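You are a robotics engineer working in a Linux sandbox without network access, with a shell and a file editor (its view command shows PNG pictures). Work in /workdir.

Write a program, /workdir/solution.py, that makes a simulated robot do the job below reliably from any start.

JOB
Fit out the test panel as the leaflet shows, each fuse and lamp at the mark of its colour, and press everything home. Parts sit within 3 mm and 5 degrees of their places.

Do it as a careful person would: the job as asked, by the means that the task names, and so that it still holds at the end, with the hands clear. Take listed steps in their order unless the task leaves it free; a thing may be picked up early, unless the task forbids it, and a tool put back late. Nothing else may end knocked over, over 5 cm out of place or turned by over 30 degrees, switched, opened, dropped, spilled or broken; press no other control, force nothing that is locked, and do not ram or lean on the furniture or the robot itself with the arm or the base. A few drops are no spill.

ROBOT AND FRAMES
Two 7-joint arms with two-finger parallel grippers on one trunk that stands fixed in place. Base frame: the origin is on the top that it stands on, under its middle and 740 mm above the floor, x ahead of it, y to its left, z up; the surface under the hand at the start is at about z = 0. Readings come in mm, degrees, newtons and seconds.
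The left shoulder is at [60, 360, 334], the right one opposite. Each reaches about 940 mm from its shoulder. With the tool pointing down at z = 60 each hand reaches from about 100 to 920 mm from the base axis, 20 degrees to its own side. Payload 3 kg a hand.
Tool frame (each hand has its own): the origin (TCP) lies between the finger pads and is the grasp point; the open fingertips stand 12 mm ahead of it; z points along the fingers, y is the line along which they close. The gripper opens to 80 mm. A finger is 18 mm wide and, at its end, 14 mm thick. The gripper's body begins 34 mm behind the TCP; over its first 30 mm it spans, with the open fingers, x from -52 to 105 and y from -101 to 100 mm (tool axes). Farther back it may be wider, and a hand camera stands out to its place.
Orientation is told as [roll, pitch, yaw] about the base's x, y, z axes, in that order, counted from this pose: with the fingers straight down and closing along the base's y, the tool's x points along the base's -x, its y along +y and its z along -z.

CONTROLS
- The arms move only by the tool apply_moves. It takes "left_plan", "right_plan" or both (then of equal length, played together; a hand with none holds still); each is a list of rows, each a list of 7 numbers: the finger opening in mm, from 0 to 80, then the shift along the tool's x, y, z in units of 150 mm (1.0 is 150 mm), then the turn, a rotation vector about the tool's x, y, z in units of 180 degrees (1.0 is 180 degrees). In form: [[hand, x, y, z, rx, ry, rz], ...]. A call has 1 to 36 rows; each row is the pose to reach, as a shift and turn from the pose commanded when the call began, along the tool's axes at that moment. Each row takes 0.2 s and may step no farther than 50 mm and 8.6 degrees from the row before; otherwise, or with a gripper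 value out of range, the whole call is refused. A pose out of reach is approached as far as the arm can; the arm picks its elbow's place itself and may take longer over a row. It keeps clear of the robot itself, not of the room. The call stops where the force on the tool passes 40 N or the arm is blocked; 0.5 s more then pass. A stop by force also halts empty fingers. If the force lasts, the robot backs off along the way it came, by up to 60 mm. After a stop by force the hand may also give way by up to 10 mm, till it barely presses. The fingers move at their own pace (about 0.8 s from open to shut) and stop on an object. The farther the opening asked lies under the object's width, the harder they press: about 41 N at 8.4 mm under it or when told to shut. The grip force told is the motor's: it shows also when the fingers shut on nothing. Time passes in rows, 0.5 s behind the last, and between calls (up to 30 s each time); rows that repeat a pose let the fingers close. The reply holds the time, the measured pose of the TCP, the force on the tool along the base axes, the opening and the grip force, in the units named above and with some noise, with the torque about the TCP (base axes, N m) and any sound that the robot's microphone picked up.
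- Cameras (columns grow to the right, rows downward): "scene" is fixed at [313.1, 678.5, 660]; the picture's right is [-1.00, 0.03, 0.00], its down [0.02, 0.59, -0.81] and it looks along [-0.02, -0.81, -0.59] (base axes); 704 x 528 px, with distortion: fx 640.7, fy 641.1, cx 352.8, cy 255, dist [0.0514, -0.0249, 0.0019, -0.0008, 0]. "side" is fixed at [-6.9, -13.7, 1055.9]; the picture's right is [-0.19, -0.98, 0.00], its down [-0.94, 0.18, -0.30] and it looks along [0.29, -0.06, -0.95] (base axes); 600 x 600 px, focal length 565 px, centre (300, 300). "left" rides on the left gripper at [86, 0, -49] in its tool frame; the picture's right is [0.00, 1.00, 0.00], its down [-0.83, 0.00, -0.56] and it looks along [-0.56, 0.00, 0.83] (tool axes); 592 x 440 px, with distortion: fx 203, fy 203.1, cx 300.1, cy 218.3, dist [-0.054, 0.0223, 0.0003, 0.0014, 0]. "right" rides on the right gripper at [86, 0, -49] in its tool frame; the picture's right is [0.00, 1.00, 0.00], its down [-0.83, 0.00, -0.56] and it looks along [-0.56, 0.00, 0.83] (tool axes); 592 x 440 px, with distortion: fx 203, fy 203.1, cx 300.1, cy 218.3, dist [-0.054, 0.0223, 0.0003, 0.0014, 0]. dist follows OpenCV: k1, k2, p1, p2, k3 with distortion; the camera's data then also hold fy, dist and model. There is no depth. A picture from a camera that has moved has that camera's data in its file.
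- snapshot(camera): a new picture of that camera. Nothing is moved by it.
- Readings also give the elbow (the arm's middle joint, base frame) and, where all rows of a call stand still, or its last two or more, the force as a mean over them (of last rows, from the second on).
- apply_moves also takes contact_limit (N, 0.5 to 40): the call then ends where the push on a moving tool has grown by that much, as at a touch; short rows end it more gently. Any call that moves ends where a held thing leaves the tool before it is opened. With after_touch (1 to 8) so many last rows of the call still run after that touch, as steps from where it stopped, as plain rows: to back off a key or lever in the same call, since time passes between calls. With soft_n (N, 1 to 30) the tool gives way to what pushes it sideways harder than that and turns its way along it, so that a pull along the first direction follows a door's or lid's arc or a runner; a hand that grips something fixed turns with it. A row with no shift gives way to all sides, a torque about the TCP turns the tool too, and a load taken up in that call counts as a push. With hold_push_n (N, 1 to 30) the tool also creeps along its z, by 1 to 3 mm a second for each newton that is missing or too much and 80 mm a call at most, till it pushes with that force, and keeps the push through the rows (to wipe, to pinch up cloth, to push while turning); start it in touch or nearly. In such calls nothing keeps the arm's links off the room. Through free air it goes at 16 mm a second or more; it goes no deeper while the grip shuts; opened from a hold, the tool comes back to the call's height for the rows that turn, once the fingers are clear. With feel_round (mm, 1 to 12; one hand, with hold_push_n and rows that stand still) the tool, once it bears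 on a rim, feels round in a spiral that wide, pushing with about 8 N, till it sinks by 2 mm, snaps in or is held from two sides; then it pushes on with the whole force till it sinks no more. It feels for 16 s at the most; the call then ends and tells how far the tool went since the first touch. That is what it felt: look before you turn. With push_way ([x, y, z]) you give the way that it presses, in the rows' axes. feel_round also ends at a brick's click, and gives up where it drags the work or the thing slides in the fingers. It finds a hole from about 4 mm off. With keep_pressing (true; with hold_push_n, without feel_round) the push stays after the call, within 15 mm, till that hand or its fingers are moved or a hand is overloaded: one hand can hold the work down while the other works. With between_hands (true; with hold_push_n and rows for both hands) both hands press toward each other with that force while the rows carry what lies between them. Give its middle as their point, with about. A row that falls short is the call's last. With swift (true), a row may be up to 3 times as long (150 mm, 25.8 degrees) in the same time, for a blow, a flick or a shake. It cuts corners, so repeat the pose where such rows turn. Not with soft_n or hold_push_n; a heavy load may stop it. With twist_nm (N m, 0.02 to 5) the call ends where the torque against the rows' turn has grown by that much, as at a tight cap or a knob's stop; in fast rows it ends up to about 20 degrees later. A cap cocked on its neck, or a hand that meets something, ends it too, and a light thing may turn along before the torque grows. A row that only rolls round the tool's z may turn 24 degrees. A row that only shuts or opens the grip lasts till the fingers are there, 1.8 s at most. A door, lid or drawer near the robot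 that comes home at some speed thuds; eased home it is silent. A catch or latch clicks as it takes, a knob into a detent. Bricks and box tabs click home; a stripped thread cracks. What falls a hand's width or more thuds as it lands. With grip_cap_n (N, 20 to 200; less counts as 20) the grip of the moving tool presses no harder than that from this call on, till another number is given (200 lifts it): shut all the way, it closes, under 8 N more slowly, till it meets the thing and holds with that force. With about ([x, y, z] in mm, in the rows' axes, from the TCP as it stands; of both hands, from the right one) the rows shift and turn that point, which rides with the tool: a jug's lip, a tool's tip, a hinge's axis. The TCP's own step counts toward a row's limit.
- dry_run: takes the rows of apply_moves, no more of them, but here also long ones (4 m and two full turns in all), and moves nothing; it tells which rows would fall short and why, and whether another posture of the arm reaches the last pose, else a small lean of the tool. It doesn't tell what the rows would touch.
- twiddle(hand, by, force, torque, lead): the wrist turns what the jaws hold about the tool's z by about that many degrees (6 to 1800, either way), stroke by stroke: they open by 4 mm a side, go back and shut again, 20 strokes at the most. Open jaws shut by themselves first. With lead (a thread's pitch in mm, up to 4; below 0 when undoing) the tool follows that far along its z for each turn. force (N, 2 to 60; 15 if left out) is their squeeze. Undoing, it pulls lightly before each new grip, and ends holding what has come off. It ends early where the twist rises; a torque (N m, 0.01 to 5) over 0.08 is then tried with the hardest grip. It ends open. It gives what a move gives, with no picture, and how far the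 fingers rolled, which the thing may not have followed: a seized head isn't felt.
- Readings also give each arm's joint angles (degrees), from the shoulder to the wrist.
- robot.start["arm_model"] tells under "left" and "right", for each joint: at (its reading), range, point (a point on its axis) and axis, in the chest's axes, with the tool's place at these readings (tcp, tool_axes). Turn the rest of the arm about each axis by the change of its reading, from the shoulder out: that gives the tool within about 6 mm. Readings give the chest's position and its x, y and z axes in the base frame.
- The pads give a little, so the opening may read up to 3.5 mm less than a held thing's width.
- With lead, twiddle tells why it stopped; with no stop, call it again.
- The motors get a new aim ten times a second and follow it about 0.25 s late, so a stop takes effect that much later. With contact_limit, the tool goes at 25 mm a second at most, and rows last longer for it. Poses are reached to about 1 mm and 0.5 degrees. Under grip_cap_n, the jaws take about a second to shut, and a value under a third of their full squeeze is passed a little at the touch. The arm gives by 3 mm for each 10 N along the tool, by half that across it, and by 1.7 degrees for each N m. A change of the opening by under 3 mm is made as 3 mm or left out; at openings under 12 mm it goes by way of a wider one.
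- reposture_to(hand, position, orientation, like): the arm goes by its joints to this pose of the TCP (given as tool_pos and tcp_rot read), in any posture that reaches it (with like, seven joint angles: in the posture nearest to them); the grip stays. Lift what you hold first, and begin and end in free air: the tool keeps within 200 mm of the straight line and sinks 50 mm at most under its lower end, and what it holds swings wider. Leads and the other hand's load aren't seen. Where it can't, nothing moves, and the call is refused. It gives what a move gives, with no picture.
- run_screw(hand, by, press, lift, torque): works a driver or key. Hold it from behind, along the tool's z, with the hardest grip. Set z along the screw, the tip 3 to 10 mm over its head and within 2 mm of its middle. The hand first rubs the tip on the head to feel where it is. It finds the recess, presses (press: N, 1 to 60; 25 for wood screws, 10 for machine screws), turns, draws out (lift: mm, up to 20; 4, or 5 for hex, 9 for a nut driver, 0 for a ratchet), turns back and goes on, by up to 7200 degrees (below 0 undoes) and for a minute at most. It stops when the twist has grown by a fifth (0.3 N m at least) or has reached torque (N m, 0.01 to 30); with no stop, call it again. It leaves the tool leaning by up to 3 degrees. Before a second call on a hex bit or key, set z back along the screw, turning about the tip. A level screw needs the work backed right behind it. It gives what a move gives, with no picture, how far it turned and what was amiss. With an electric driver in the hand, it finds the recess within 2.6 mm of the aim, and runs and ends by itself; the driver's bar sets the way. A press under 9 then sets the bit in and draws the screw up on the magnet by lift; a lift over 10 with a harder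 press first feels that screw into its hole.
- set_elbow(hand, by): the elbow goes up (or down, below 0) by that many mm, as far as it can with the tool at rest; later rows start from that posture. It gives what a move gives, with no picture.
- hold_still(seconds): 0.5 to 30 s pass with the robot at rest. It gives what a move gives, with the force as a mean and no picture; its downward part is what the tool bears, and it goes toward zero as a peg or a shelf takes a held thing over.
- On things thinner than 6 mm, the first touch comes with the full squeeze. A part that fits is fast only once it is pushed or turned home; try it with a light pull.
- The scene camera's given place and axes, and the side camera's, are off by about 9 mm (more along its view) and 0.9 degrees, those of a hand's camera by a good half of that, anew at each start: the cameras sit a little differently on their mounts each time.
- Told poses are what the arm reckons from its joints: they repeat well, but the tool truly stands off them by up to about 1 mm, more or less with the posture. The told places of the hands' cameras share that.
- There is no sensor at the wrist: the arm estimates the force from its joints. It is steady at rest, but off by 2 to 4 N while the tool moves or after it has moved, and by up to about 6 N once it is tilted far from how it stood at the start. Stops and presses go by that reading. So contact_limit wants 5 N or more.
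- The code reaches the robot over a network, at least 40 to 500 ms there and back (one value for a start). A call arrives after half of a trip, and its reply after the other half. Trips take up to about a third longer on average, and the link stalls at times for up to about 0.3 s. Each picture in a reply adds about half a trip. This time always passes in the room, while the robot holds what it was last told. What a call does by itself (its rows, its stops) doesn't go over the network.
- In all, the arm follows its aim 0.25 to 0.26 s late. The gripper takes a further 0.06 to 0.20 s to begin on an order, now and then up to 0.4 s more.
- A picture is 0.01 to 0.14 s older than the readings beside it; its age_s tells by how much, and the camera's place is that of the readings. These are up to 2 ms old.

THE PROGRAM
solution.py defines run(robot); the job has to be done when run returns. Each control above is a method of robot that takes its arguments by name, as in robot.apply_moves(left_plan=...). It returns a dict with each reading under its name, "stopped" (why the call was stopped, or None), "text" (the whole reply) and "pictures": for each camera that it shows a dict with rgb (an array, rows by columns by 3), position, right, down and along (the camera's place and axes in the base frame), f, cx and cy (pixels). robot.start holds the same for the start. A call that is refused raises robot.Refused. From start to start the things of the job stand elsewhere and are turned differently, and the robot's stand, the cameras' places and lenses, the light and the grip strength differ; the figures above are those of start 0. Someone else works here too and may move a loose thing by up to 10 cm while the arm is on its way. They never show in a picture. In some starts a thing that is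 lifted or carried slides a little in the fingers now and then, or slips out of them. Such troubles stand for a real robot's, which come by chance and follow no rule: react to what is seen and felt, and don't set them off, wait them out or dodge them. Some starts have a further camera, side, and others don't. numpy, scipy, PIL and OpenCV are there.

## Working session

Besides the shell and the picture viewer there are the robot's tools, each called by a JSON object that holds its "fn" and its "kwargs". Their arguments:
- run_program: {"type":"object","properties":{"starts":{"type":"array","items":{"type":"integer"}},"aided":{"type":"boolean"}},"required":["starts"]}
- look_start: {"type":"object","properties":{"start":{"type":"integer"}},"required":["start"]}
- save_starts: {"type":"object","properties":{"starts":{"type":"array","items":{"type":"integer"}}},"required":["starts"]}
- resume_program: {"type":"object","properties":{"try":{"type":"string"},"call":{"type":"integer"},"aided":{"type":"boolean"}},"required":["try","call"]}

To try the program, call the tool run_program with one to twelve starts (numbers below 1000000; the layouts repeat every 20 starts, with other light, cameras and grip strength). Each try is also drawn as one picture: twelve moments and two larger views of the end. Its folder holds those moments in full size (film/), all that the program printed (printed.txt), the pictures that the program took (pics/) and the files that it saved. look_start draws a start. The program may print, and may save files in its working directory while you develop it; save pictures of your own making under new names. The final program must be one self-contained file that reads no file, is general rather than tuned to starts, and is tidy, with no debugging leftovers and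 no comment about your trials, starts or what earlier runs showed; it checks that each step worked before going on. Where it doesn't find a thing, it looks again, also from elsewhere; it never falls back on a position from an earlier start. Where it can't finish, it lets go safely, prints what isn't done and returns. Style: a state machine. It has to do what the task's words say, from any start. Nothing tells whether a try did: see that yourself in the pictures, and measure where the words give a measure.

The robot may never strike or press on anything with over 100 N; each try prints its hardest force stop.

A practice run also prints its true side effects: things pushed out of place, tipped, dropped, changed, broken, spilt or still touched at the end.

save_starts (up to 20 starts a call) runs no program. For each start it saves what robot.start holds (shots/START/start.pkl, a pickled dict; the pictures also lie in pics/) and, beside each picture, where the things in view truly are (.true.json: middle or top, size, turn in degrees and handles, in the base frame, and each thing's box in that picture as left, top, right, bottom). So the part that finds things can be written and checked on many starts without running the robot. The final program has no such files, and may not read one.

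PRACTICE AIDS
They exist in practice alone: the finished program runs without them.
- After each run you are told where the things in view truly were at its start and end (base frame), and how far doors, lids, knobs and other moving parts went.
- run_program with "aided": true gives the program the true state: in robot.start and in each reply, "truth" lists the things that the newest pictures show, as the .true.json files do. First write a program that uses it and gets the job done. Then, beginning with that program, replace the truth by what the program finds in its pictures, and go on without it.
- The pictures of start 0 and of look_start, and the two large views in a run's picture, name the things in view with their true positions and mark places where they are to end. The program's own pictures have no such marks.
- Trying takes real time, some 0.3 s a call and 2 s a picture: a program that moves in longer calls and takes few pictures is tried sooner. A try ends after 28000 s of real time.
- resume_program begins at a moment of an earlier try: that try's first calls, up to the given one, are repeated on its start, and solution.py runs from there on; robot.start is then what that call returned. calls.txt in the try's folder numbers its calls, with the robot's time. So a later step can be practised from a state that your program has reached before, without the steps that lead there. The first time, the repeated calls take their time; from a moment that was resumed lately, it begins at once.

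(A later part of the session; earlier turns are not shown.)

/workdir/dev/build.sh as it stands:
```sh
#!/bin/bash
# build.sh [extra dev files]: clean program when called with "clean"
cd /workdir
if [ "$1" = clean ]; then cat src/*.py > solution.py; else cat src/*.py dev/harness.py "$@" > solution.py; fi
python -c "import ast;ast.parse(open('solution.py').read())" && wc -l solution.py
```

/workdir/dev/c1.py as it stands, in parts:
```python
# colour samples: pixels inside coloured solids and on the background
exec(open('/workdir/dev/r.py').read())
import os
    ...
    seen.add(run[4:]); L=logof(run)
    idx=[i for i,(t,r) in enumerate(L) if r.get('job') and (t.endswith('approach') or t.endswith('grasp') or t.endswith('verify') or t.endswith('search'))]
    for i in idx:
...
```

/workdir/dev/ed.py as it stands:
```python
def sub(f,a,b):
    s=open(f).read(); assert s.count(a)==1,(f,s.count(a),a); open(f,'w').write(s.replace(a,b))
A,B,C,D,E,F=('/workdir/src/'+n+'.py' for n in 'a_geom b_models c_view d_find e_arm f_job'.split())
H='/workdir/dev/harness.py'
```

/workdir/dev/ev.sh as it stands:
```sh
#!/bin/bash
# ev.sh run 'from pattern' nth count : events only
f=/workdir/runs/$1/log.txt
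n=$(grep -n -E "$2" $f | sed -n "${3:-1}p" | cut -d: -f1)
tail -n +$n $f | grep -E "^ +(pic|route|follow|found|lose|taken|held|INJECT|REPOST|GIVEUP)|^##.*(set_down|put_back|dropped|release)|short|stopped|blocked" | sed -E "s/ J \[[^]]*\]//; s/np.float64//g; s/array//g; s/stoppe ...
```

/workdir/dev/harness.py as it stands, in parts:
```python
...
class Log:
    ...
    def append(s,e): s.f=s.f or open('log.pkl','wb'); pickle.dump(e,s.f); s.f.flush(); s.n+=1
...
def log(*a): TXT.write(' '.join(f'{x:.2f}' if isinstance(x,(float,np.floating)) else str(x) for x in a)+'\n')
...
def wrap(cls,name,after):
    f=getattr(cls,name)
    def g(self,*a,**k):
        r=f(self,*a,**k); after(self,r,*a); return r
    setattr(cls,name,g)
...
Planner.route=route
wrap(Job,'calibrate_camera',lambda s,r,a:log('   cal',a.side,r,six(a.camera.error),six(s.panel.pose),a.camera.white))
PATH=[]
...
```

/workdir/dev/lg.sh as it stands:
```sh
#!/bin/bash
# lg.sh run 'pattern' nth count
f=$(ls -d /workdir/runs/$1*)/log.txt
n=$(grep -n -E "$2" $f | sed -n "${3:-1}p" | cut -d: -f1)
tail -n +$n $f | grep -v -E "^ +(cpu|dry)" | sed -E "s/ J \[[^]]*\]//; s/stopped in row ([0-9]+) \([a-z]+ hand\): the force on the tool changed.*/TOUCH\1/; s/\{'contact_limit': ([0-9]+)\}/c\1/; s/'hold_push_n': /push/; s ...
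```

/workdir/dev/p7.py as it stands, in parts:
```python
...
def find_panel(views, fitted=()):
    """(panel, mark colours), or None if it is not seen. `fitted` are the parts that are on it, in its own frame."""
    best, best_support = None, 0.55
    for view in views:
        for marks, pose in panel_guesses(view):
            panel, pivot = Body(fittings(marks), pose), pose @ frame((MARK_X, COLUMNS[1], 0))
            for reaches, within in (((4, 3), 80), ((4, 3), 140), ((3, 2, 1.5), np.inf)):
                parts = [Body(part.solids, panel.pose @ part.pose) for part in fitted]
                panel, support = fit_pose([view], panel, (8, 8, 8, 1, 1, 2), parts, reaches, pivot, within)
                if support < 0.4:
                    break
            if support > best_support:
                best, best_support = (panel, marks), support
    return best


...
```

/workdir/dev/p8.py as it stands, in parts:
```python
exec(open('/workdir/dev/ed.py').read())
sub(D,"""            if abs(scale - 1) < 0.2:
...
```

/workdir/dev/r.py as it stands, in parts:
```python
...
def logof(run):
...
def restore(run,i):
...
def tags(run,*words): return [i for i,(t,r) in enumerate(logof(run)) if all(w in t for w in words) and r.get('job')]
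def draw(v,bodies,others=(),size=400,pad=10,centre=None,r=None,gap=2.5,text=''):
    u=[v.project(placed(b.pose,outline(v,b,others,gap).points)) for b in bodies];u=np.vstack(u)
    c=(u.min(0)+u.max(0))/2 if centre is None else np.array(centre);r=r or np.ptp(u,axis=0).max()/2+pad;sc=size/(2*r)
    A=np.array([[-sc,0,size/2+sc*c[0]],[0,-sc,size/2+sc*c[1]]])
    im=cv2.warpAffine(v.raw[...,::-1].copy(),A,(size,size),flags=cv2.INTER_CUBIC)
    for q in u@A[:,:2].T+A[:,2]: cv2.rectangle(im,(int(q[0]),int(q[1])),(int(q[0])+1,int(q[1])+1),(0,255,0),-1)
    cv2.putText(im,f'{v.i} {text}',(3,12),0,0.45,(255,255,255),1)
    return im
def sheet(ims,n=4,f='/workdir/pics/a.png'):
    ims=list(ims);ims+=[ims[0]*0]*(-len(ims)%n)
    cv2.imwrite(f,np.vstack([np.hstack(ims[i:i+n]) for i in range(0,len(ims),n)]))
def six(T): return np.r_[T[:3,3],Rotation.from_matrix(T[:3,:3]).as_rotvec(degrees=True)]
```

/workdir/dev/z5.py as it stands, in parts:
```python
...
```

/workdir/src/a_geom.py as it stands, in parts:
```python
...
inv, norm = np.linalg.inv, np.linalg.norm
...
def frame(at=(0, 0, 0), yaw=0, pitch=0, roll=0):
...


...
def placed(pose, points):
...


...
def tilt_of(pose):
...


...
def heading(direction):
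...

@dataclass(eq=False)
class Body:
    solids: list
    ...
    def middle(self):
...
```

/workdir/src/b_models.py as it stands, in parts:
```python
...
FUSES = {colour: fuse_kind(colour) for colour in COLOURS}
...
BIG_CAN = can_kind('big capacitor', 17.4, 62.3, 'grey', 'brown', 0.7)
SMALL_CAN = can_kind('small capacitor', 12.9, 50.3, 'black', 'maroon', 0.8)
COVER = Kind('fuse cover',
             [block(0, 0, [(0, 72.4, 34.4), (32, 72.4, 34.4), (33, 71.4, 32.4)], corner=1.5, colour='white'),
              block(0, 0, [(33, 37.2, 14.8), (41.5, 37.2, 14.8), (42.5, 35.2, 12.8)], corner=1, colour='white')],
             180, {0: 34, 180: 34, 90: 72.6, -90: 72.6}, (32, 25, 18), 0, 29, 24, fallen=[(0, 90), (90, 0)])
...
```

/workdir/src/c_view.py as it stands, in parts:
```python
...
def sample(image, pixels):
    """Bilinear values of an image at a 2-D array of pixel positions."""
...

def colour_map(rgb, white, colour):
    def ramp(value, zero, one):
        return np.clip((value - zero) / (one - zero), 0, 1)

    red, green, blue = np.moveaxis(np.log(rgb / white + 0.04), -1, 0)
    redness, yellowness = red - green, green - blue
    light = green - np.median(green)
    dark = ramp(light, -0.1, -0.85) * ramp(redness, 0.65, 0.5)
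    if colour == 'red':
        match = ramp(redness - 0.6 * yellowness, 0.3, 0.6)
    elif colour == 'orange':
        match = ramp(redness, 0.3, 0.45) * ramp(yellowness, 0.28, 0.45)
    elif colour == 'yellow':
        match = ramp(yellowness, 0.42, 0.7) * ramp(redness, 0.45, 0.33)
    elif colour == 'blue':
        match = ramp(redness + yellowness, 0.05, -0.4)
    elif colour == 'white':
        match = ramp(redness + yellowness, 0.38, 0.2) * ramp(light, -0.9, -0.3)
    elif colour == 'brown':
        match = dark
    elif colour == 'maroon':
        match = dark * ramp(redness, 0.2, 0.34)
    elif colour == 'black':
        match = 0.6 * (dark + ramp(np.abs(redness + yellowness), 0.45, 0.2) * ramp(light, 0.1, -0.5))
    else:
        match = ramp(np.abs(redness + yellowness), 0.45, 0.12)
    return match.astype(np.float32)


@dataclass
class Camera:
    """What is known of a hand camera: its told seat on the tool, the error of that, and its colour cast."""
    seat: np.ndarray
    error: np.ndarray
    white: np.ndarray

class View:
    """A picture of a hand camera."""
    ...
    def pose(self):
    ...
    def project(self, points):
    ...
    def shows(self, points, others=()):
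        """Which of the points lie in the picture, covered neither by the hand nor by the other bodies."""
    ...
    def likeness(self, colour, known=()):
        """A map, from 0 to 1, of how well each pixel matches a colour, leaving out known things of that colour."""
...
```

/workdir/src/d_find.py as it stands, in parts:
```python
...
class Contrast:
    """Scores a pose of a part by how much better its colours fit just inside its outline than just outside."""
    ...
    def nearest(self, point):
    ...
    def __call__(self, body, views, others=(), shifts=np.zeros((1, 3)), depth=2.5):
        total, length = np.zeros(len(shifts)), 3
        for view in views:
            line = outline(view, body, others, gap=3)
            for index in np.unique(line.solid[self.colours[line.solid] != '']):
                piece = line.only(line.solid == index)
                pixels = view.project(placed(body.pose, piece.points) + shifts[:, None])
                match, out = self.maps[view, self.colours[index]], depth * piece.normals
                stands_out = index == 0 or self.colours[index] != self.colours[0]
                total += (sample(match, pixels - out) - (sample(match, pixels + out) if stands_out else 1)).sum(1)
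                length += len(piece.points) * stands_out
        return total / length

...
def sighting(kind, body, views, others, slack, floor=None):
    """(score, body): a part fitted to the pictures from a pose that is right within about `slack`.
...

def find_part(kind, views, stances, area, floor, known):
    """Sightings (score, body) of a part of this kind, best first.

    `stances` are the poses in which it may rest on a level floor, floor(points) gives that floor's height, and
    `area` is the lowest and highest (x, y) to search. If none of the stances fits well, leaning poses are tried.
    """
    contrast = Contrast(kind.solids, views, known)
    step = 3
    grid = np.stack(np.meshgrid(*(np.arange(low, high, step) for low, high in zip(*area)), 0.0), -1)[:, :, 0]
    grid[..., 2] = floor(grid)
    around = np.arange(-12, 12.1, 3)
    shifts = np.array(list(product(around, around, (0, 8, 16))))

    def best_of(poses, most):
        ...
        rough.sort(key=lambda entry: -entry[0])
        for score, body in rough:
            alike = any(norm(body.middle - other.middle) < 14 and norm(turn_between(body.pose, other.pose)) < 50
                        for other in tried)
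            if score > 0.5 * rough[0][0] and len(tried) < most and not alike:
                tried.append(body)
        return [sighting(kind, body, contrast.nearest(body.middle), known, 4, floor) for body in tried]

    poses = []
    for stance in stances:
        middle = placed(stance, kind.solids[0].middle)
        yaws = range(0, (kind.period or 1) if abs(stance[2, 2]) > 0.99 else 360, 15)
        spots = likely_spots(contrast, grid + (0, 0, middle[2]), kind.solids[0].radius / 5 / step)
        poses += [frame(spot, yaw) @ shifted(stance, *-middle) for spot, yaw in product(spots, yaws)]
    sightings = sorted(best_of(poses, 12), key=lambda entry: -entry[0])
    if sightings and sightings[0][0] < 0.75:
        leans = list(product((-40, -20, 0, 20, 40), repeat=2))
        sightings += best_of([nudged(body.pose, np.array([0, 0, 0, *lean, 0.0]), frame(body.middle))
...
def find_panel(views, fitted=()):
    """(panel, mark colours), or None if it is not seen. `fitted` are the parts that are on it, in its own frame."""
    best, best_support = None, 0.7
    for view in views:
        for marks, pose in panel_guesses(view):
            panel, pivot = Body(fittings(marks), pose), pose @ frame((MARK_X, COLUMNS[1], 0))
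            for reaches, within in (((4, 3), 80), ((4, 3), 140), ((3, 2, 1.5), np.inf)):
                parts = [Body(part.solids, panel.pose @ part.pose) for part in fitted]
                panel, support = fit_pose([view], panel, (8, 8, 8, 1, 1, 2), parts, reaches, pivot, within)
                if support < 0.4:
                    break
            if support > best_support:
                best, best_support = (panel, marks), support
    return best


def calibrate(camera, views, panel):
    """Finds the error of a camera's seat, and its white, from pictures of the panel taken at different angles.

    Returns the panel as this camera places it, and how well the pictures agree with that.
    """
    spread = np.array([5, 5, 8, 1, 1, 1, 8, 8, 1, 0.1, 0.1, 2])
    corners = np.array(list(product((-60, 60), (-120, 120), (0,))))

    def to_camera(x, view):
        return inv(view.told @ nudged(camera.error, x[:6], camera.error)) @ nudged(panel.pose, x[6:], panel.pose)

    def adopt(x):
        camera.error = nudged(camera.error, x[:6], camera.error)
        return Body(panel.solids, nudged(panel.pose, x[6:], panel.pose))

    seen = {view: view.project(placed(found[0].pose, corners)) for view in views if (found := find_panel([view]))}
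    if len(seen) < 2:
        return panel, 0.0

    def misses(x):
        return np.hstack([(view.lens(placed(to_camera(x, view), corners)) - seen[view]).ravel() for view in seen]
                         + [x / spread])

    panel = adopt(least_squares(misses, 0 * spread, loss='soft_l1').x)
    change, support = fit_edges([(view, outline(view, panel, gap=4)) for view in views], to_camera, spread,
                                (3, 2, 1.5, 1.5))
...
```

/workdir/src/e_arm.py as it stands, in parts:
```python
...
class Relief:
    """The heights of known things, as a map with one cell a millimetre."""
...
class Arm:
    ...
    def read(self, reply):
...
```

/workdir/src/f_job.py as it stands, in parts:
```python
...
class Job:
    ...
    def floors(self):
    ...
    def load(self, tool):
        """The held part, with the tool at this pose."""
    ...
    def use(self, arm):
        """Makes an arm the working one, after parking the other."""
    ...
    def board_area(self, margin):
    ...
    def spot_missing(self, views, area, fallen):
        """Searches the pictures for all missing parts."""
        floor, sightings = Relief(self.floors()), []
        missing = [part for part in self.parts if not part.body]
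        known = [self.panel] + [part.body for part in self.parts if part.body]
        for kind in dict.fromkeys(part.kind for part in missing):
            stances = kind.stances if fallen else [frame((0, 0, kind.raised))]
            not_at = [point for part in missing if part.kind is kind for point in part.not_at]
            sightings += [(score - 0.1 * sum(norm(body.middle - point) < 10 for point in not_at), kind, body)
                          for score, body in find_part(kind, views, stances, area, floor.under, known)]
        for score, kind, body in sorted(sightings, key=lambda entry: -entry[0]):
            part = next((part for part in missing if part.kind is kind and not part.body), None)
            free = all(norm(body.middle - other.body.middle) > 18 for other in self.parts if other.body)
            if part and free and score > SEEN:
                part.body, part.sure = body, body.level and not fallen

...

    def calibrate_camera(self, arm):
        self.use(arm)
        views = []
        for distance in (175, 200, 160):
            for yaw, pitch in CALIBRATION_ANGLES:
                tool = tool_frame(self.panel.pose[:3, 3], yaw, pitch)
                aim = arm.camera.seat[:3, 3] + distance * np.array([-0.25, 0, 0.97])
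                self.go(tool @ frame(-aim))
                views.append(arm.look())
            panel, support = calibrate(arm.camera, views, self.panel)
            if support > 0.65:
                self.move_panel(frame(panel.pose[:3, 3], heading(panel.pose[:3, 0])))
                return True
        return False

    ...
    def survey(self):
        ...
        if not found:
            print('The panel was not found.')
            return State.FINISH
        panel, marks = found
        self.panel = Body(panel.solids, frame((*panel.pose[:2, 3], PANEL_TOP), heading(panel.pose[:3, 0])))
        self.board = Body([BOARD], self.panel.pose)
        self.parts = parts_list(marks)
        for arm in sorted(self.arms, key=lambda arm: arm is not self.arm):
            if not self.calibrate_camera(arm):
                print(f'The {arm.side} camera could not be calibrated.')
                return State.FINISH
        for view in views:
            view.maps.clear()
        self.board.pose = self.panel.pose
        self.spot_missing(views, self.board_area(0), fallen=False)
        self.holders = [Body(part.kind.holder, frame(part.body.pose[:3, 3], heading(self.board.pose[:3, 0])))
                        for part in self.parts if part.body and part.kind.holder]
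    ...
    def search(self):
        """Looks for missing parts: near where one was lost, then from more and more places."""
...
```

View /workdir/pics/a.png

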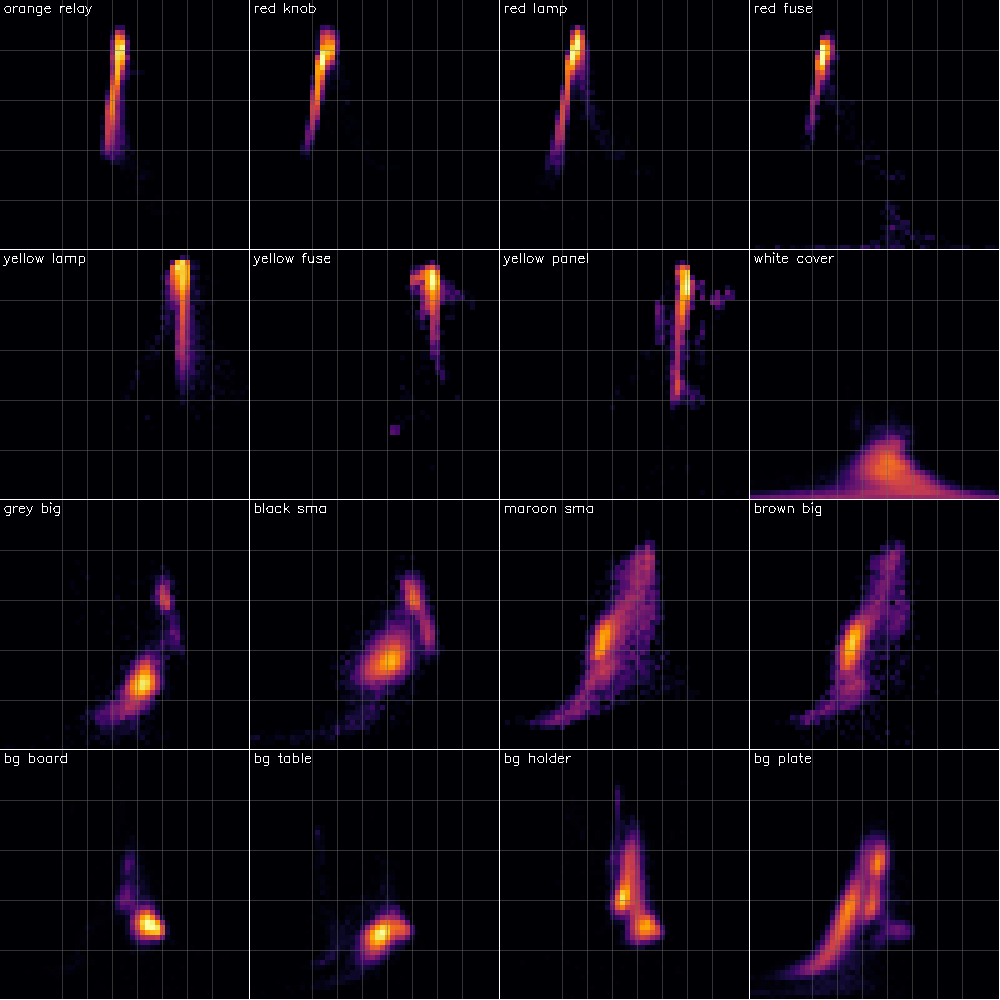

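```bash
cd /workdir && cat > dev/c3.py <<'EOF'
import pickle,numpy as np
D=pickle.load(open('/workdir/dev/colours.pkl','rb'))
def ramp(v,a,b): return np.clip((v-a)/(b-a),0,1)
def feats(px,med):
    r,g,b=px.T; R,G,B=np.log(px+0.04).T
    return dict(red=R-G,yel=G-B,light=G-np.log(med),hue=np.degrees(np.arctan2(np.sqrt(3)*(g-b),2*r-g-b)),sat=np.ptp(px,axis=1)/(px.max(1)+0.04),chroma=np.ptp(px,axis=1),rel=np.ptp(px,axis=1)/med)
RULES={
 'orange':[lambda f:ramp(f['red'],.3,.45)*ramp(f['yel'],.28,.45),
           lambda f:ramp(f['hue'],10,15)*ramp(f['hue'],32,27)*np.maximum(ramp(f['sat'],.57,.7),ramp(f['chroma'],.28,.4)),
           lambda f:ramp(f['hue'],10,15)*ramp(f['hue'],32,27)*np.maximum(ramp(f['sat'],.57,.7),ramp(f['rel'],.55,.8))],
 'yellow':[lambda f:ramp(f['yel'],.42,.7)*ramp(f['red'],.45,.33),
           lambda f:ramp(f['hue'],36,43)*ramp(f['sat'],.33,.45)*ramp(f['hue'],90,70)],
 'red':[lambda f:ramp(f['red']-.6*f['yel'],.3,.6),
        lambda f:ramp(np.abs(f['hue']),16,11)*np.maximum(ramp(f['sat'],.42,.55),ramp(f['chroma'],.25,.4))],
 'blue':[lambda f:ramp(f['red']+f['yel'],.05,-.4)],
 'white':[lambda f:ramp(f['red']+f['yel'],.38,.2)*ramp(f['light'],-.9,-.3)],
}
for c,rules in RULES.items():
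    print(c)
    for k,E in D.items():
        if k[0] in (c,'bg') or (c,k[0]) in (('orange','red'),('red','orange'),('yellow','white')):
            out=[]
            for rule in rules:
                m=np.array([rule(feats(e[3],e[2])).mean() for e in E])
                out.append(' '.join(f'{x*100:3.0f}' for x in np.percentile(m,(0.5,2,10,50) if k[0]==c else (50,90,98,99.5))))
            print(f'  {k[0]+" "+k[1]:14s}',' | '.join(out))
EOF
python dev/c3.py
```

```text
orange
  red fuse         5  20  39  60 |   0   0   0   0 |   0   0   0   0
  red lamp        27  71  95  99 |   0   0   2   3 |   0   0   1   3
  bg plate         4  25  40  48 |   0   3   9  15 |   0   3   9  15
  bg holder        3  15  31  48 |   0   6  16  56 |   0   5  15  56
  bg board         0   1   3   5 |   0   0   1   4 |   0   0   1   3
  bg table         0   0   0   2 |   0   0   0   0 |   0   0   0   0
  red knob         8  73  93  96 |   0   0   0   3 |   0   0   0   3
  orange relay    15  19  39 100 |  91  95  99 100 |  80  91  98 100
  red panel        0   3  54  74 |   0   0   0   1 |   0   0   0   1
yellow
  yellow fuse     79  93  98 100 |  69  87  97 100
  white cover      0   0   0   0 |   0   0   0   0
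  yellow lamp     88  91  97 100 |  83  93  99 100
  bg plate         0   3   8  11 |   0   0   0   0
  bg holder        0   3   8  12 |   0   0   0   0
  bg board         0   0   1   1 |   0   0   0   1
  bg table         0   0   0   1 |   0   0   0   0
  white panel      0  11  20  26 |   0   4  11  14
  yellow panel    14  22  91 100 |  59  76  99 100
  white relay      0   0   0   0 |   0   0   0   0
red
  red fuse         0   0 100 100 |   0   0 100 100
  red lamp        83  92  97 100 |  86  94  99 100
  bg plate         0   0   0   1 |   0   0   1   1
  bg holder        0   0   0   2 |   0   0   0   3
  bg board         0   0   0   0 |   0   0   0   0
  bg table         0   0   5  11 |   0   0   4   9
  red knob        95  99 100 100 |  94  97 100 100
  orange relay     0   0   0   0 |   0   0   0   0
  red panel       57  79  98 100 |  70  85  98 100
blue
  blue fuse      100 100 100 100
  blue lamp       83  94 100 100
  bg plate         0   1   1   2
  bg holder        0   0   0   7
  bg board         0   0   0   0
  bg table         0   0   0   0
  blue panel      99 100 100 100
white
  white cover     64  78  96 100
  bg plate        15  39  61  75
  bg holder        6  14  23  34
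  bg board        14  24  33  39
  bg table        40  52  62  75
  white panel      5  15  68  88
  white relay      4  37  92 100
```

```bash
cd /workdir && grep -E "cal " runs/024_start3[1346]/log.txt | cut -c1-140; dev/ev.sh 024_start33 'blue fuse plan' 1 34; dev/lg.sh 024_start33 'small capacitor align' 1 12; python - <<'EOF'
exec(open('/workdir/dev/r.py').read())
run='024_start33'
ims=[]
for i in tags(run,'blue fuse','approach')[:1]+tags(run,'red fuse','grasp')[:1]+tags(run,'small capacitor','align')[:1]:
    j,v=restore(run,i); im=v.raw[...,::-1].copy(); cv2.putText(im,str(i),(3,14),0,.5,(255,255,255)); ims.append(im)
run='024_start36'
for i in tags(run,'cover','align')[-2:]+tags(run,'cover','search')[1:2]:
    j,v=restore(run,i); im=v.raw[...,::-1].copy(); cv2.putText(im,str(i),(3,14),0,.5,(255,255,255)); ims.append(im)
sheet(ims,3)
EOF
```

```text
runs/024_start31/log.txt:   cal right True [-3.7 -2.3  5.2  0.3 -0.4  1.1] [ 279.6 -119.5   35.7    0.     0.    -0.8] [216.5 189.  163.1]
runs/024_start31/log.txt:   cal left True [  1.4  -5.2 -10.8  -0.2  -0.    0.1] [ 280.5 -120.6   35.1    0.     0.    -0.1] [210.  180.2 154
runs/024_start33/log.txt:   cal right True [-5.   2.8  2.6  0.3  0.  -0.2] [ 280.3 -119.7   34.9    0.     0.     0.4] [237.5 202.2 171.3]
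runs/024_start33/log.txt:   cal left True [ 2.6  3.9 -6.4 -0.3  0.5 -1.6] [ 279.1 -119.7   35.1    0.     0.     1.5] [215.6 185.7 158. ]
runs/024_start34/log.txt:   cal right True [ 4.   1.5  6.1 -0.6 -0.  -0.5] [ 279.6 -119.6   35.6    0.     0.    -0.1] [216.2 192.5 163.3]
runs/024_start34/log.txt:   cal left True [-0.8  2.6 -8.6 -0.4  0.6 -0.7] [ 279.9 -119.9   36.6    0.     0.     0.6] [218.4 197.9 168.6]
runs/024_start36/log.txt:   cal right True [ 5.2  5.4 -7.3 -0.4 -0.7  0.2] [ 280.1 -119.8   36.     0.     0.    -0.2] [235.4 207.4 177.8]
runs/024_start36/log.txt:   cal left True [-0.9 -1.2 -2.7  0.2  0.2 -0.5] [ 280.4 -120.8   35.6    0.     0.     0.1] [240.1 200.8 166.2]
 route (279,225,22 t14 h-8~) stage 0 dry 3 effort 155 ('left',13,27,([281,225,30,-8,19,0]),([239,-115,64,2,5,0]))
19: follow 3 (279,227,23 t0 h1) off 2.14 score 0.79
 route (279,227,23 t0 h1) stage 0 dry 3 effort 272 ('left',13,27,([281,227,35,1,15,-0]),([241,-115,67,2,15,0]))
20: follow 1 (278,226,23 t0 h1) off 0.82 score 0.77
 lose blue lamp 0.28
 lose yellow lamp 0.21
 found blue lamp (206,160,41 t0 h0)
 found yellow lamp (204,225,41 t0 h0)
 route (278,226,23 t0 h1) stage 0 dry 3 effort 260 ('left',13,27,([280,226,35,1,20,-0]),([241,-115,67,2,20,0]))
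24: follow 1 (279,226,23 t0 h2) off 0.38 score 0.87
25: taken score 0.84
26: held True [-0.7 1. -20.4 0.3 -2.7 -0.7]
27: held True [-1.7 1.3 -20.5 0. 0.3 -0.3]
28: held True [-1.6 1.4 -20.7 -0. -0. 0.2]
 mv 84 l 9 c6 [242.1 -113.4 71. ] [-0.1 22.2 0.8] F [1.8 0.6 -3.9] w 12.60 TOUCH9
## blue fuse release
 route (278,96,23 t0 h-2) stage 0 dry 3 effort 226 ('left',13,27,([278,96,29,-2,-0,-0]),([238,-54,61,1,0,0]))
30: follow 1 (279,96,23 t0 h2) off 0.82 score 0.80
31: taken score 0.63
32: held True [-0.2 1.1 -12.9 0.1 0.1 -0.2]
33: held True [-0.3 1.6 -13.3 -0.1 0.4 0. ]
34: held True [-0.2 1.4 -13.2 -0.2 0.1 0.5]
 mv 107 l 9 c6 [240.1 -55.6 65.2] [-0.1 -0.7 0.7] F [0.8 -1.1 -0.8] w 12.90 TOUCH8
## yellow fuse release
 route (285,165,26 t3 h0~) stage 0 dry 3 effort 177 ('left',13,27,([286,165,35,0,8,0]),([238,4,64,2,5,0]))
38: follow 3 (279,161,23 t0 h2) off 8.08 score 0.79
 route (279,161,23 t0 h2) stage 0 dry 0 effort 1435 None
 route (279,161,23 t0 h2) stage 1 dry 6 effort 842 ('left',13,27,([291,161,32,2,10,-0]),([353,382,16,0,10,0]))
39: follow 1 (279,161,23 t0 h1) off 0.31 score 0.81
 route (279,161,23 t0 h1) stage 0 dry 0 effort 1665 None
 route (279,161,23 t0 h1) stage 1 dry 6 effort 808 ('left',13,27,([282,161,34,1,35,-0]),([344,382,18,0,35,0]))
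43: follow 3 (281,162,18 t0 h1~) off 5.62 score 0.84
 route (281,162,18 t0 h1~) stage 0 dry 5 effort 248 ('right',13,27,([281,162,27,1,-0,0]),([238,4,64,2,0,0]))
46: follow 3 (280,160,23 t0 h0) off 5.50 score 0.75
## small capacitor align t 513.40
107: held True [1.6 0.8 -40.1 -0.1 0.1 15. ]
107: panel True [282.9 -119. 34.8 1.6] seat [344.2 -239.3 34.8]
 mv 378 r 12 c8 [342.9 -239.7 95.6] [-0.2 15. -13.5] F [-0.3 -0.2 0.6] w 25.20 
108: held True [1.5 0.8 -40.1 -0.2 0.2 15. ]
108: panel False [282.9 -119. 34.8 1.6] seat [344.2 -239.3 34.8]
## small capacitor find_panel_again t 516.90
 mv 380 r 6 [342.3 -240.3 219.6] [-0.2 15.1 -13.5] F [-0.5 -0.2 -3.2] w 25.20 
 mv 381 r 5 [341.7 -114. 219.3] [0.1 24.9 -0.1] F [-1.1 -2. -1. ] w 25.20 
 mv 383 r 3 [391.5 -54.1 219.4] [-0.3 25.1 -0.2] F [-1. -1.2 -1.7] w 25.20 
 mv 385 r 3 [341. 6.2 219.3] [-0.3 25. -0.1] F [1.5 -1.4 -1. ] w 25.20 
## small capacitor carry t 524.40
```

View /workdir/pics/a.png

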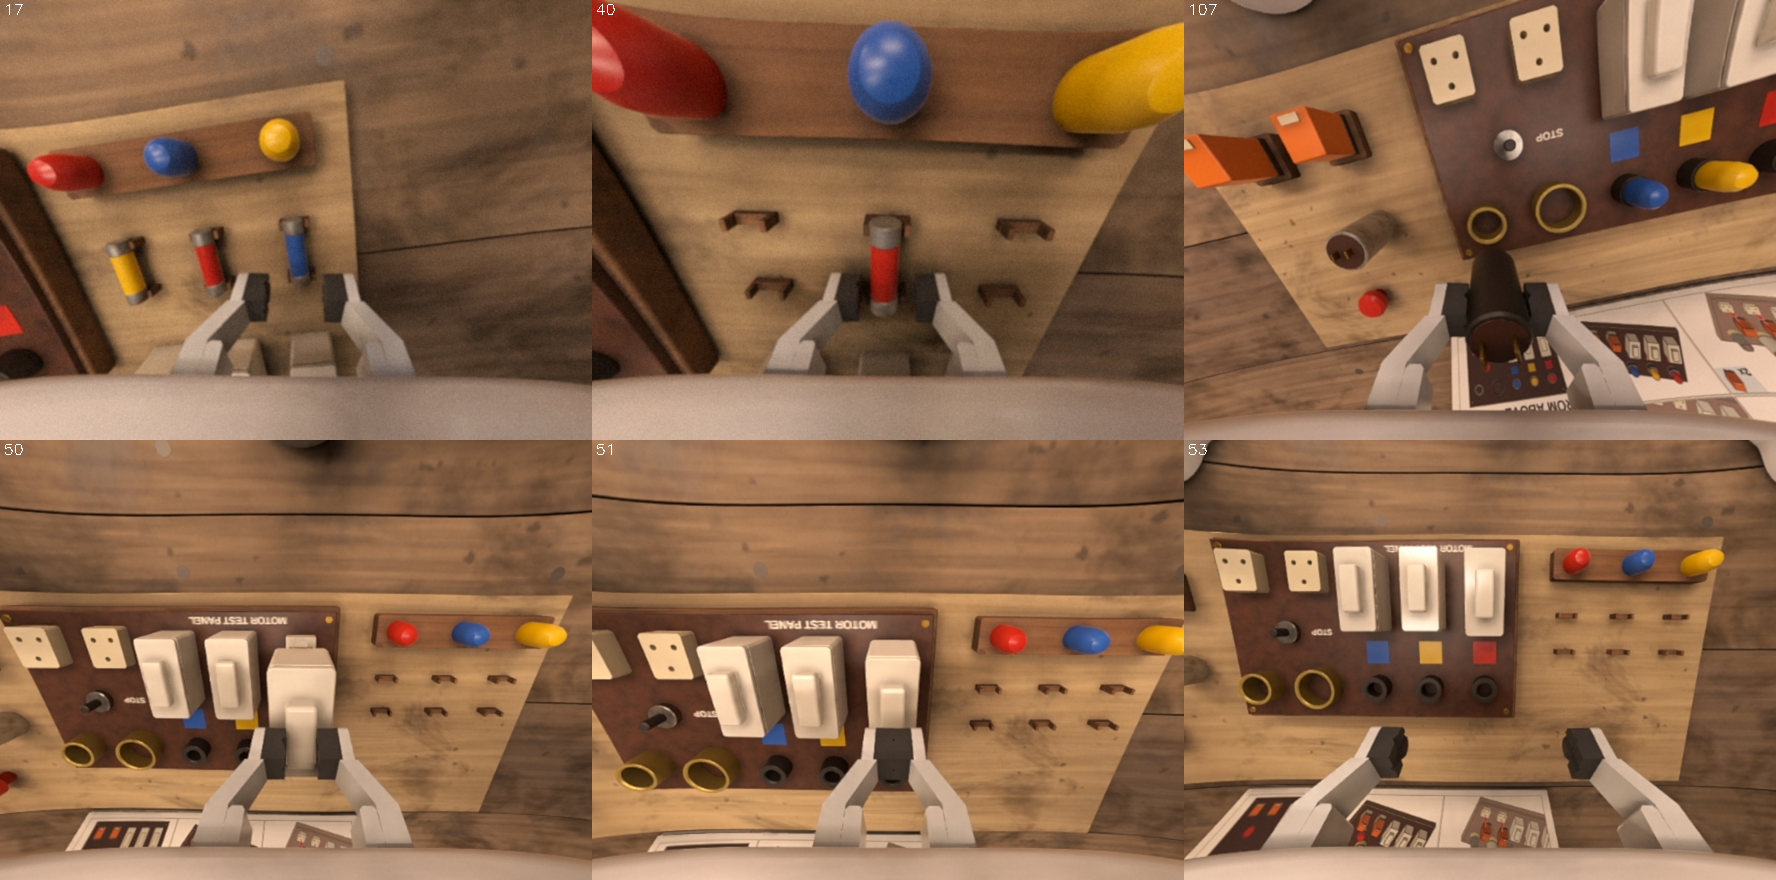

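```bash
cd /workdir && cat > dev/p9.py <<'EOF'
exec(open('/workdir/dev/ed.py').read())
s=open(C).read()
a=s.index("def colour_map("); b=s.index("@dataclass\nclass Camera")
s=s[:a]+'''def colour_map(rgb, white, colour):
    """How well each pixel matches a colour, from 0 to 1. Vivid colours go by their hue, which glare leaves alone."""
    def ramp(value, zero, one):
        return np.clip((value - zero) / (one - zero), 0, 1)

    balanced = np.moveaxis(rgb / white, -1, 0)
    red, green, blue = balanced
    hue = np.degrees(np.arctan2(np.sqrt(3) * (green - blue), 2 * red - green - blue))
    chroma = np.ptp(balanced, axis=0)
    saturation = chroma / (balanced.max(0) + 0.04)
    red, green, blue = np.log(balanced + 0.04)
    redness, warmth, light = red - green, red - blue, green - np.median(green)
    dark = ramp(light, -0.1, -0.85) * ramp(redness, 0.65, 0.5)
    if colour == 'red':
        match = ramp(np.abs(hue), 16, 11) * np.maximum(ramp(saturation, 0.42, 0.55), ramp(chroma, 0.25, 0.4))
    elif colour == 'orange':
        match = ramp(np.abs(hue - 21), 11, 6) * np.maximum(ramp(saturation, 0.57, 0.7), ramp(chroma, 0.28, 0.4))
    elif colour == 'yellow':
        match = ramp(np.abs(hue - 56), 20, 14) * ramp(saturation, 0.33, 0.45)
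    elif colour == 'blue':
        match = ramp(warmth, 0.05, -0.4)
    elif colour == 'white':
        match = ramp(warmth, 0.38, 0.2) * ramp(light, -0.9, -0.3)
    elif colour == 'brown':
        match = dark
    elif colour == 'maroon':
        match = dark * ramp(redness, 0.2, 0.34)
    elif colour == 'black':
        match = 0.6 * (dark + ramp(np.abs(warmth), 0.45, 0.2) * ramp(light, 0.1, -0.5))
    else:
        match = ramp(np.abs(warmth), 0.45, 0.12)
    return match.astype(np.float32)


'''+s[b:]
open(C,'w').write(s)
EOF
python dev/p9.py && cat > dev/z7.py <<'EOF'
exec(open('/workdir/dev/r.py').read())
import os
runs=[r for r in sorted(os.listdir('/workdir/runs')) if r[:3] in('021','024')][int(sys.argv[1])::2]
R=[]
for run in runs:
    L=logof(run); idx=[i for i,(t,r) in enumerate(L) if 'survey' in t]
    for side in ('right','left'):
        mine=[i for i in idx if side in L[i][1]['pictures']]
        j,v=restore(run,mine[3]); cam=v.camera; white=cam.white.copy(); row=[]
        for sel in (mine[3:8],mine[:8]):
            cam.white=white.copy(); cam.error=np.eye(4)
            views=[View(L[i][1]['pictures'][side],cam,80) for i in sel]
            p,s=calibrate(cam,views,j.panel); row.append(np.r_[six(p.pose)[[0,1,2,5]]-(280,-120,36,0),s])
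        R.append(row)
        if abs(row[0][3])>0.6 or abs(row[1][3])>0.4: print(run,side,*row,flush=True)
R=np.array(R); print('mean',R.mean(0),'\nstd',R.std(0),'\nmin support',R[:,:,4].min(0))
EOF
(python dev/z7.py 0 > /tmp/o0 & python dev/z7.py 1 > /tmp/o1; wait); cat /tmp/o0 /tmp/o1
```

```text
024_start34 left [-0.06  0.08  0.56  0.65  0.91] [-0.06  0.07  0.56  0.17  0.89]
mean [[-0.18 -0.03 -0.73  0.04  0.89]
 [-0.19 -0.03 -0.7   0.02  0.89]] 
std [[0.55 0.46 0.53 0.27 0.02]
 [0.55 0.46 0.53 0.07 0.02]] 
min support [0.84 0.84]
024_start31 right [-0.42  0.48 -0.34 -0.77  0.83] [-0.47  0.37 -0.45 -0.02  0.83]
024_start33 left [-0.87  0.27 -0.9   1.52  0.78] [-0.86  0.27 -0.82  0.07  0.75]
024_start35 left [-0.41  0.61 -0.76  0.62  0.87] [-0.37  0.63 -0.74  0.1   0.86]
mean [[-0.13  0.28 -0.87  0.18  0.87]
 [-0.13  0.28 -0.84  0.01  0.87]] 
std [[0.55 0.36 0.32 0.46 0.03]
 [0.55 0.36 0.31 0.07 0.03]] 
min support [0.78 0.75]
```

```bash
cd /workdir && cat > dev/p10.py <<'EOF'
exec(open('/workdir/dev/ed.py').read())
sub(D,"best, best_support = None, 0.7","best, best_support = None, 0.55")
sub(D,"""    seen = {view: view.project(placed(found[0].pose, corners)) for view in views if (found := find_panel([view]))}
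""","""    seen = {view: view.project(placed(found[0].pose, corners)) for view in views
            if (found := find_panel([view])) and norm((found[0].pose - panel.pose)[:2, 3]) < 35}
""")
sub(D,"from pictures of the panel taken at different angles.","from pictures of the panel from different sides.")
sub(D,"def find_part(kind, views, stances, area, floor, known):","def find_part(kind, views, stances, area, floor, known, hunches=()):")
sub(D,"""    `area` is the lowest and highest (x, y) to search. If none of the stances fits well, leaning poses are tried.
""","""    `area` is the lowest and highest (x, y) to search; `hunches` are further poses to try. If nothing fits well,
    leaning poses are tried.
""")
sub(D,"    poses = []\n    for stance in stances:","    poses = list(hunches)\n    for stance in stances:")
sub(F,"""            not_at = [point for part in missing if part.kind is kind for point in part.not_at]
            sightings += [(score - 0.1 * sum(norm(body.middle - point) < 10 for point in not_at), kind, body)
                          for score, body in find_part(kind, views, stances, area, floor.under, known)]
""","""            sockets = [self.panel.pose @ part.seat for part in missing if part.kind is kind and fallen]
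            not_at = [point for part in missing if part.kind is kind for point in part.not_at]
            sightings += [(score - 0.1 * sum(norm(body.middle - point) < 10 for point in not_at), kind, body)
                          for score, body in find_part(kind, views, stances, area, floor.under, known, sockets)]
""")
sub(F,"""            free = all(norm(body.middle - other.body.middle) > 18 for other in self.parts if other.body)
""","""            free = all(norm(body.middle - other.body.middle) > 18 or kind is COVER and other.kind in FUSES.values()
                       for other in self.parts if other.body)
""")
sub(F,"""    def calibrate_camera(self, arm):
        self.use(arm)
        views = []
""","""    def calibrate_camera(self, arm, survey):
        self.use(arm)
        views = [view for view in survey if view.camera is arm.camera]
""")
sub(F,"            if support > 0.65:","            if support > 0.58:")
sub(F,"if not self.calibrate_camera(arm):","if not self.calibrate_camera(arm, views):")
sub(H,"wrap(Job,'calibrate_camera',lambda s,r,a:","wrap(Job,'calibrate_camera',lambda s,r,a,v:")
EOF
python dev/p10.py && dev/build.sh && cat dev/y4.py && cat > dev/z8.py <<'EOF'
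# replay a search: run tagwords...
exec(open('/workdir/dev/r.py').read())
def where(b): return f"({b.middle[0]:.0f},{b.middle[1]:.0f},{b.middle[2]:.0f} t{tilt_of(b.pose):.0f} h{heading(b.pose[:3,2 if 45<tilt_of(b.pose)<135 else 0]):.0f}{'' if b.level else '~'})"
run=sys.argv[1]; idx=tags(run,*sys.argv[2].split(','))[int(sys.argv[3]):int(sys.argv[4])]
j,_=restore(run,idx[-1]); views=[restore(run,i)[1] for i in idx]
miss=[p for p in j.parts if not p.body]
_fp=find_part
def find_part(k,*a):
    r=_fp(k,*a); print(k.name,[(round(s,2),where(b)) for s,b in r[:3]]); return r
j.spot_missing(views,j.board_area(100),True); print([(p.kind.name,p.body and where(p.body)) for p in miss])
EOF
python dev/z8.py 024_start36 cover,search 0 3; python dev/z8.py 024_start36 cover,search 3 9; python dev/z8.py 024_start31 relay,search 0 6;  python dev/z5.py 024_start33
```

```text
1757 solution.py
# regression on normal runs: survey, approach, grasp, held
exec(open('/workdir/dev/r.py').read())
from multiprocessing import Pool
from collections import defaultdict
START={'blue fuse':[(280,224)],'yellow fuse':[(280,94)],'red fuse':[(280,159)],'fuse cover':[(400,95),(400,160),(400,225)],'blue lamp':[(205,160)],'yellow lamp':[(205,225)],'red lamp':[(205,95)],'small capacitor':[(325,-435)],'big capacitor':[(325,-355)],'knob':[(410,-395)],'relay':[(235,-355),(235,-435)]}
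MODE=sys.argv[1]; KINDS=sys.argv[2].split(',') if len(sys.argv)>2 else ['']
def want(k): return any(w in k.name for w in KINDS)
def one(run):
    out=[]; L=logof(run)
    if 's' in MODE:
        i0=tags(run,'approach')[0]; j,_=restore(run,i0); cams=L[i0][1]['job']['cams']
        vs=[]
        for t,r in L[1:7]:
            side,p=list(r['pictures'].items())[0]; vs.append(View(p,Camera(*cams[side]),80))
        for k in dict.fromkeys(p.kind for p in j.parts):
            if not want(k): continue
            S=find_part(k,vs,[frame((0,0,k.raised))],j.board_area(0),Relief(j.floors()).under,[j.panel])
            for xy in START[k.name]:
                hit=[(s,b) for s,b in S if norm(b.middle[:2]-xy)<4 and tilt_of(b.pose)<8]
                out.append(('survey',k.name,hit[0][0] if hit else 0,run))
                if hit and (not hit[0][1].level or abs(hit[0][1].pose[2,3]-12-k.raised)>2.5): out.append(('leaning',k.name,1,run))
            out.append(('false',k.name,-max([s for s,b in S if min(norm(b.middle[:2]-xy) for xy in START[k.name])>18]+[0]),run))
    if '017' in run: return out
    for i,(t,r) in enumerate(L):
        if not r.get('job') or r['job']['part'] is None: continue
        st=t.split()[-1]
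        if not(st in('approach','grasp') and 'a' in MODE or st in ('lift','align') and 'h' in MODE): continue
        j,v=restore(run,i); k=j.part.kind
        if not want(k): continue
        if st in('approach','grasp'): out.append((st,k.name,sighting(k,j.part.body,[v],j.others(),3 if st=='approach' else .7)[0],f'{run}/{i}'))
        elif j.held is not None and v.hand and j.arm.opening>5:
            nxt=L[i+1][1]['job']['held']; ok=j.measure_held(v)
            b=j.load(v.tool); sc=(Contrast(k.solids,[v],())(b,[v])[0]+2*fit_pose([v],b,(.01,)*6,(),(1.5,))[1])/3/k.plain
            out.append(('held',k.name,sc*ok,f'{run}/{i}'))
            if nxt is not None: out.append(('helddiff',k.name,-norm((nxt-j.held)[:3,3]),f'{run}/{i}'))
    _L.clear()
    return out
runs=[d.split('/')[-1] for p in ('015','016','017','019') for d in sorted(glob.glob(f'/workdir/runs/{p}*'))]
with Pool(2) as p: R=sum(p.map(one,runs,chunksize=1),[])
T=defaultdict(list)
for what,name,s,run in R: T[what,name.split()[-1] if 'cap' not in name else name.split()[0]].append((round(float(s),2),run.replace('_start',':')))
for key in sorted(T):
    v=sorted(T[key]); print(*key,len(v),'med',v[len(v)//2][0],' '.join(f'{s}@{r}' for s,r in v[:3]))
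fuse cover [(0.26, '(105,327,25 t77 h162~)'), (0.22, '(105,324,25 t90 h164~)'), (0.21, '(107,335,17 t90 h177~)')]
[('fuse cover', None)]
fuse cover [(0.23, '(280,-251,51 t90 h90)'), (0.21, '(278,-251,51 t90 h90)'), (0.21, '(278,-251,51 t90 h90)')]
[('fuse cover', None)]
relay [(0.58, '(231,-435,53 t0 h-0)'), (0.57, '(231,-435,53 t0 h-1)'), (0.47, '(231,-435,52 t0 h180)')]
[('relay', '(231,-435,53 t0 h-0)')]
start33 85/48(1.1) 91/66(1.0) 0/34(0.4) 87/39(0.8) 88/42(0.6) 0/40(0.3) 94/40(0.6) 90/44(0.6) 96/43(0.6) 91/43(0.7) 85/39(0.6) 88/40(0.7) 90/49(0.6) 91/44(0.6) 87/40(1.0) 81/40(0.6)
```

```bash
cd /workdir && cat > dev/z9.py <<'EOF'
exec(open('/workdir/dev/r.py').read())
run='024_start36'; idx=tags(run,'cover','search')[:3]
j,_=restore(run,idx[-1]); views=[restore(run,i)[1] for i in idx]
known=[j.panel]+[p.body for p in j.parts if p.body]
b=Body(COVER.solids,frame((243,1,41)))
c=Contrast(COVER.solids,views,known)
print(c.nearest(b.middle),[v.shows(b.middle[None]) for v in views],c(b,views),c(b,views,known),c.score(b,views,known),sighting(COVER,b,views,known,4,Relief(j.floors()).under)[0])
ims=[draw(v,[b],known,size=300,pad=25) for v in views]
for v in views:
    v.raw=cv2.cvtColor((v.likeness('white',known)*255).astype(np.uint8),cv2.COLOR_GRAY2RGB); ims.append(draw(v,[b],known,size=300,pad=25))
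sheet(ims,3)
EOF
python dev/z9.py
```

```text
[<__main__.View object at 0x7fba65c374d0>, <__main__.View object at 0x7fba65c37250>, <__main__.View object at 0x7fba65c628b0>] [array([ True]), array([ True]), array([ True])] [0.09] [0.09] 0.31668548189278733 0.5016750678474386
```

View /workdir/pics/a.png

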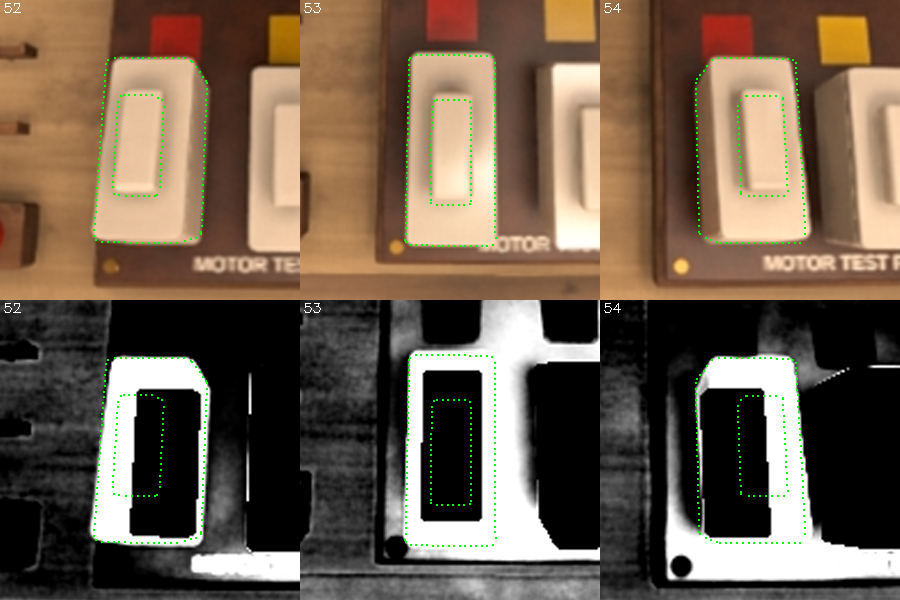

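```bash
cd /workdir && cat > dev/p11.py <<'EOF'
exec(open('/workdir/dev/ed.py').read())
sub(D,"""                match, out = self.maps[view, self.colours[index]], depth * piece.normals
                stands_out = index == 0 or self.colours[index] != self.colours[0]
                total += (sample(match, pixels - out) - (sample(match, pixels + out) if stands_out else 1)).sum(1)
                length += len(piece.points) * stands_out
""","""                colour, out = self.colours[index], depth * piece.normals
                if index == 0 or colour != self.colours[0]:
                    match = self.maps[view, colour]
                    total += (sample(match, pixels - out) - sample(match, pixels + out)).sum(1)
                    length += len(piece.points)
                else:
                    total += (sample(view.maps[colour], pixels - out) - 1).sum(1)
""")
EOF
python dev/p11.py && python dev/z8.py 024_start36 cover,search 0 3; python dev/z8.py 024_start36 cover,search 3 9; python dev/z8.py 024_start36 cover,search 9 21
sed -i "s/^runs=\[d.split.*/runs=[d.split('\/')[-1] for p in os.environ.get('R','021 024').split() for d in sorted(glob.glob(f'\/workdir\/runs\/{p}*'))]/; s/^from collections/import os\nfrom collections/" dev/y4.py; timeout 500 python dev/y4.py ah | cut -c1-120
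```

```text
fuse cover [(np.float64(0.68), '(243,0,62 t8 h0~)'), (np.float64(0.68), '(243,0,62 t7 h0~)'), (0.26, '(105,327,25 t77 h162~)')]
[('fuse cover', '(243,0,62 t8 h0~)')]
fuse cover [(np.float64(0.48), '(244,1,63 t8 h0~)'), (np.float64(0.46), '(244,1,63 t8 h1~)'), (np.float64(0.28), '(248,-9,81 t37 h0~)')]
[('fuse cover', '(244,1,63 t8 h0~)')]
fuse cover [(0.29, '(230,-39,51 t90 h-90)'), (0.29, '(230,-39,51 t90 h-90)'), (0.29, '(230,-39,51 t90 h-90)')]
[('fuse cover', None)]
approach big 61 med 0.76 0.52@021:12/77 0.53@021:16/83 0.53@024:38/79
approach cover 92 med 1.0 0.32@021:15/68 0.35@024:33/54 0.41@024:33/71
approach fuse 85 med 0.85 0.04@024:33/37 0.05@024:33/36 0.11@024:33/46
approach knob 24 med 0.85 0.67@024:34/107 0.72@024:33/128 0.78@021:12/89
approach lamp 84 med 0.84 0.48@024:34/74 0.63@024:34/73 0.71@024:33/88
approach relay 49 med 0.88 0.43@021:16/98 0.51@021:16/97 0.56@024:37/104
approach small 20 med 0.88 0.67@024:34/90 0.71@024:35/76 0.71@024:37/78
grasp big 17 med 0.82 0.44@021:12/84 0.51@024:19/85 0.52@024:34/102
grasp cover 57 med 0.87 0.51@021:15/52 0.54@024:33/64 0.59@021:15/56
grasp fuse 55 med 0.82 0.71@021:9/27 0.71@021:9/33 0.72@021:12/30
grasp knob 18 med 0.96 0.78@024:33/134 0.88@024:32/94 0.89@021:12/90
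grasp lamp 51 med 0.9 0.76@024:33/99 0.8@021:14/68 0.81@024:30/69
grasp relay 33 med 0.91 0.77@021:16/107 0.79@024:28/97 0.79@024:34/120
grasp small 17 med 0.78 0.52@024:34/91 0.57@024:35/77 0.59@024:33/105
held big 51 med 0.82 0.53@021:16/86 0.65@024:37/92 0.68@024:34/104
held cover 163 med 0.65 0.37@024:33/66 0.38@024:33/65 0.42@024:33/67
held fuse 162 med 0.67 0.5@021:9/36 0.53@021:9/35 0.54@021:0/24
held knob 52 med 0.89 0.67@024:32/96 0.74@021:12/92 0.74@024:38/91
held lamp 154 med 0.84 0.61@024:35/72 0.63@024:33/85 0.69@021:15/92
held relay 99 med 0.81 0.64@024:30/100 0.66@024:31/118 0.71@024:28/98
held small 53 med 0.77 0.61@021:16/79 0.65@021:12/74 0.65@024:35/80
helddiff big 34 med -0.0 -0.0@021:0/89 -0.0@021:0/90 -0.0@021:12/85
helddiff cover 110 med -0.0 -0.0@021:0/44 -0.0@021:0/45 -0.0@021:0/53
helddiff fuse 108 med -0.0 -0.0@021:0/23 -0.0@021:0/24 -0.0@021:0/31
helddiff knob 35 med -0.0 -0.0@021:0/95 -0.0@021:0/96 -0.0@021:12/91
helddiff lamp 103 med -0.0 -2.05@024:39/61 -1.56@021:14/64 -0.0@021:0/65
helddiff relay 66 med -0.0 -0.83@024:30/101 -0.0@021:0/101 -0.0@021:0/102
helddiff small 36 med -0.0 -0.0@021:0/83 -0.0@021:0/84 -0.0@021:12/73
```

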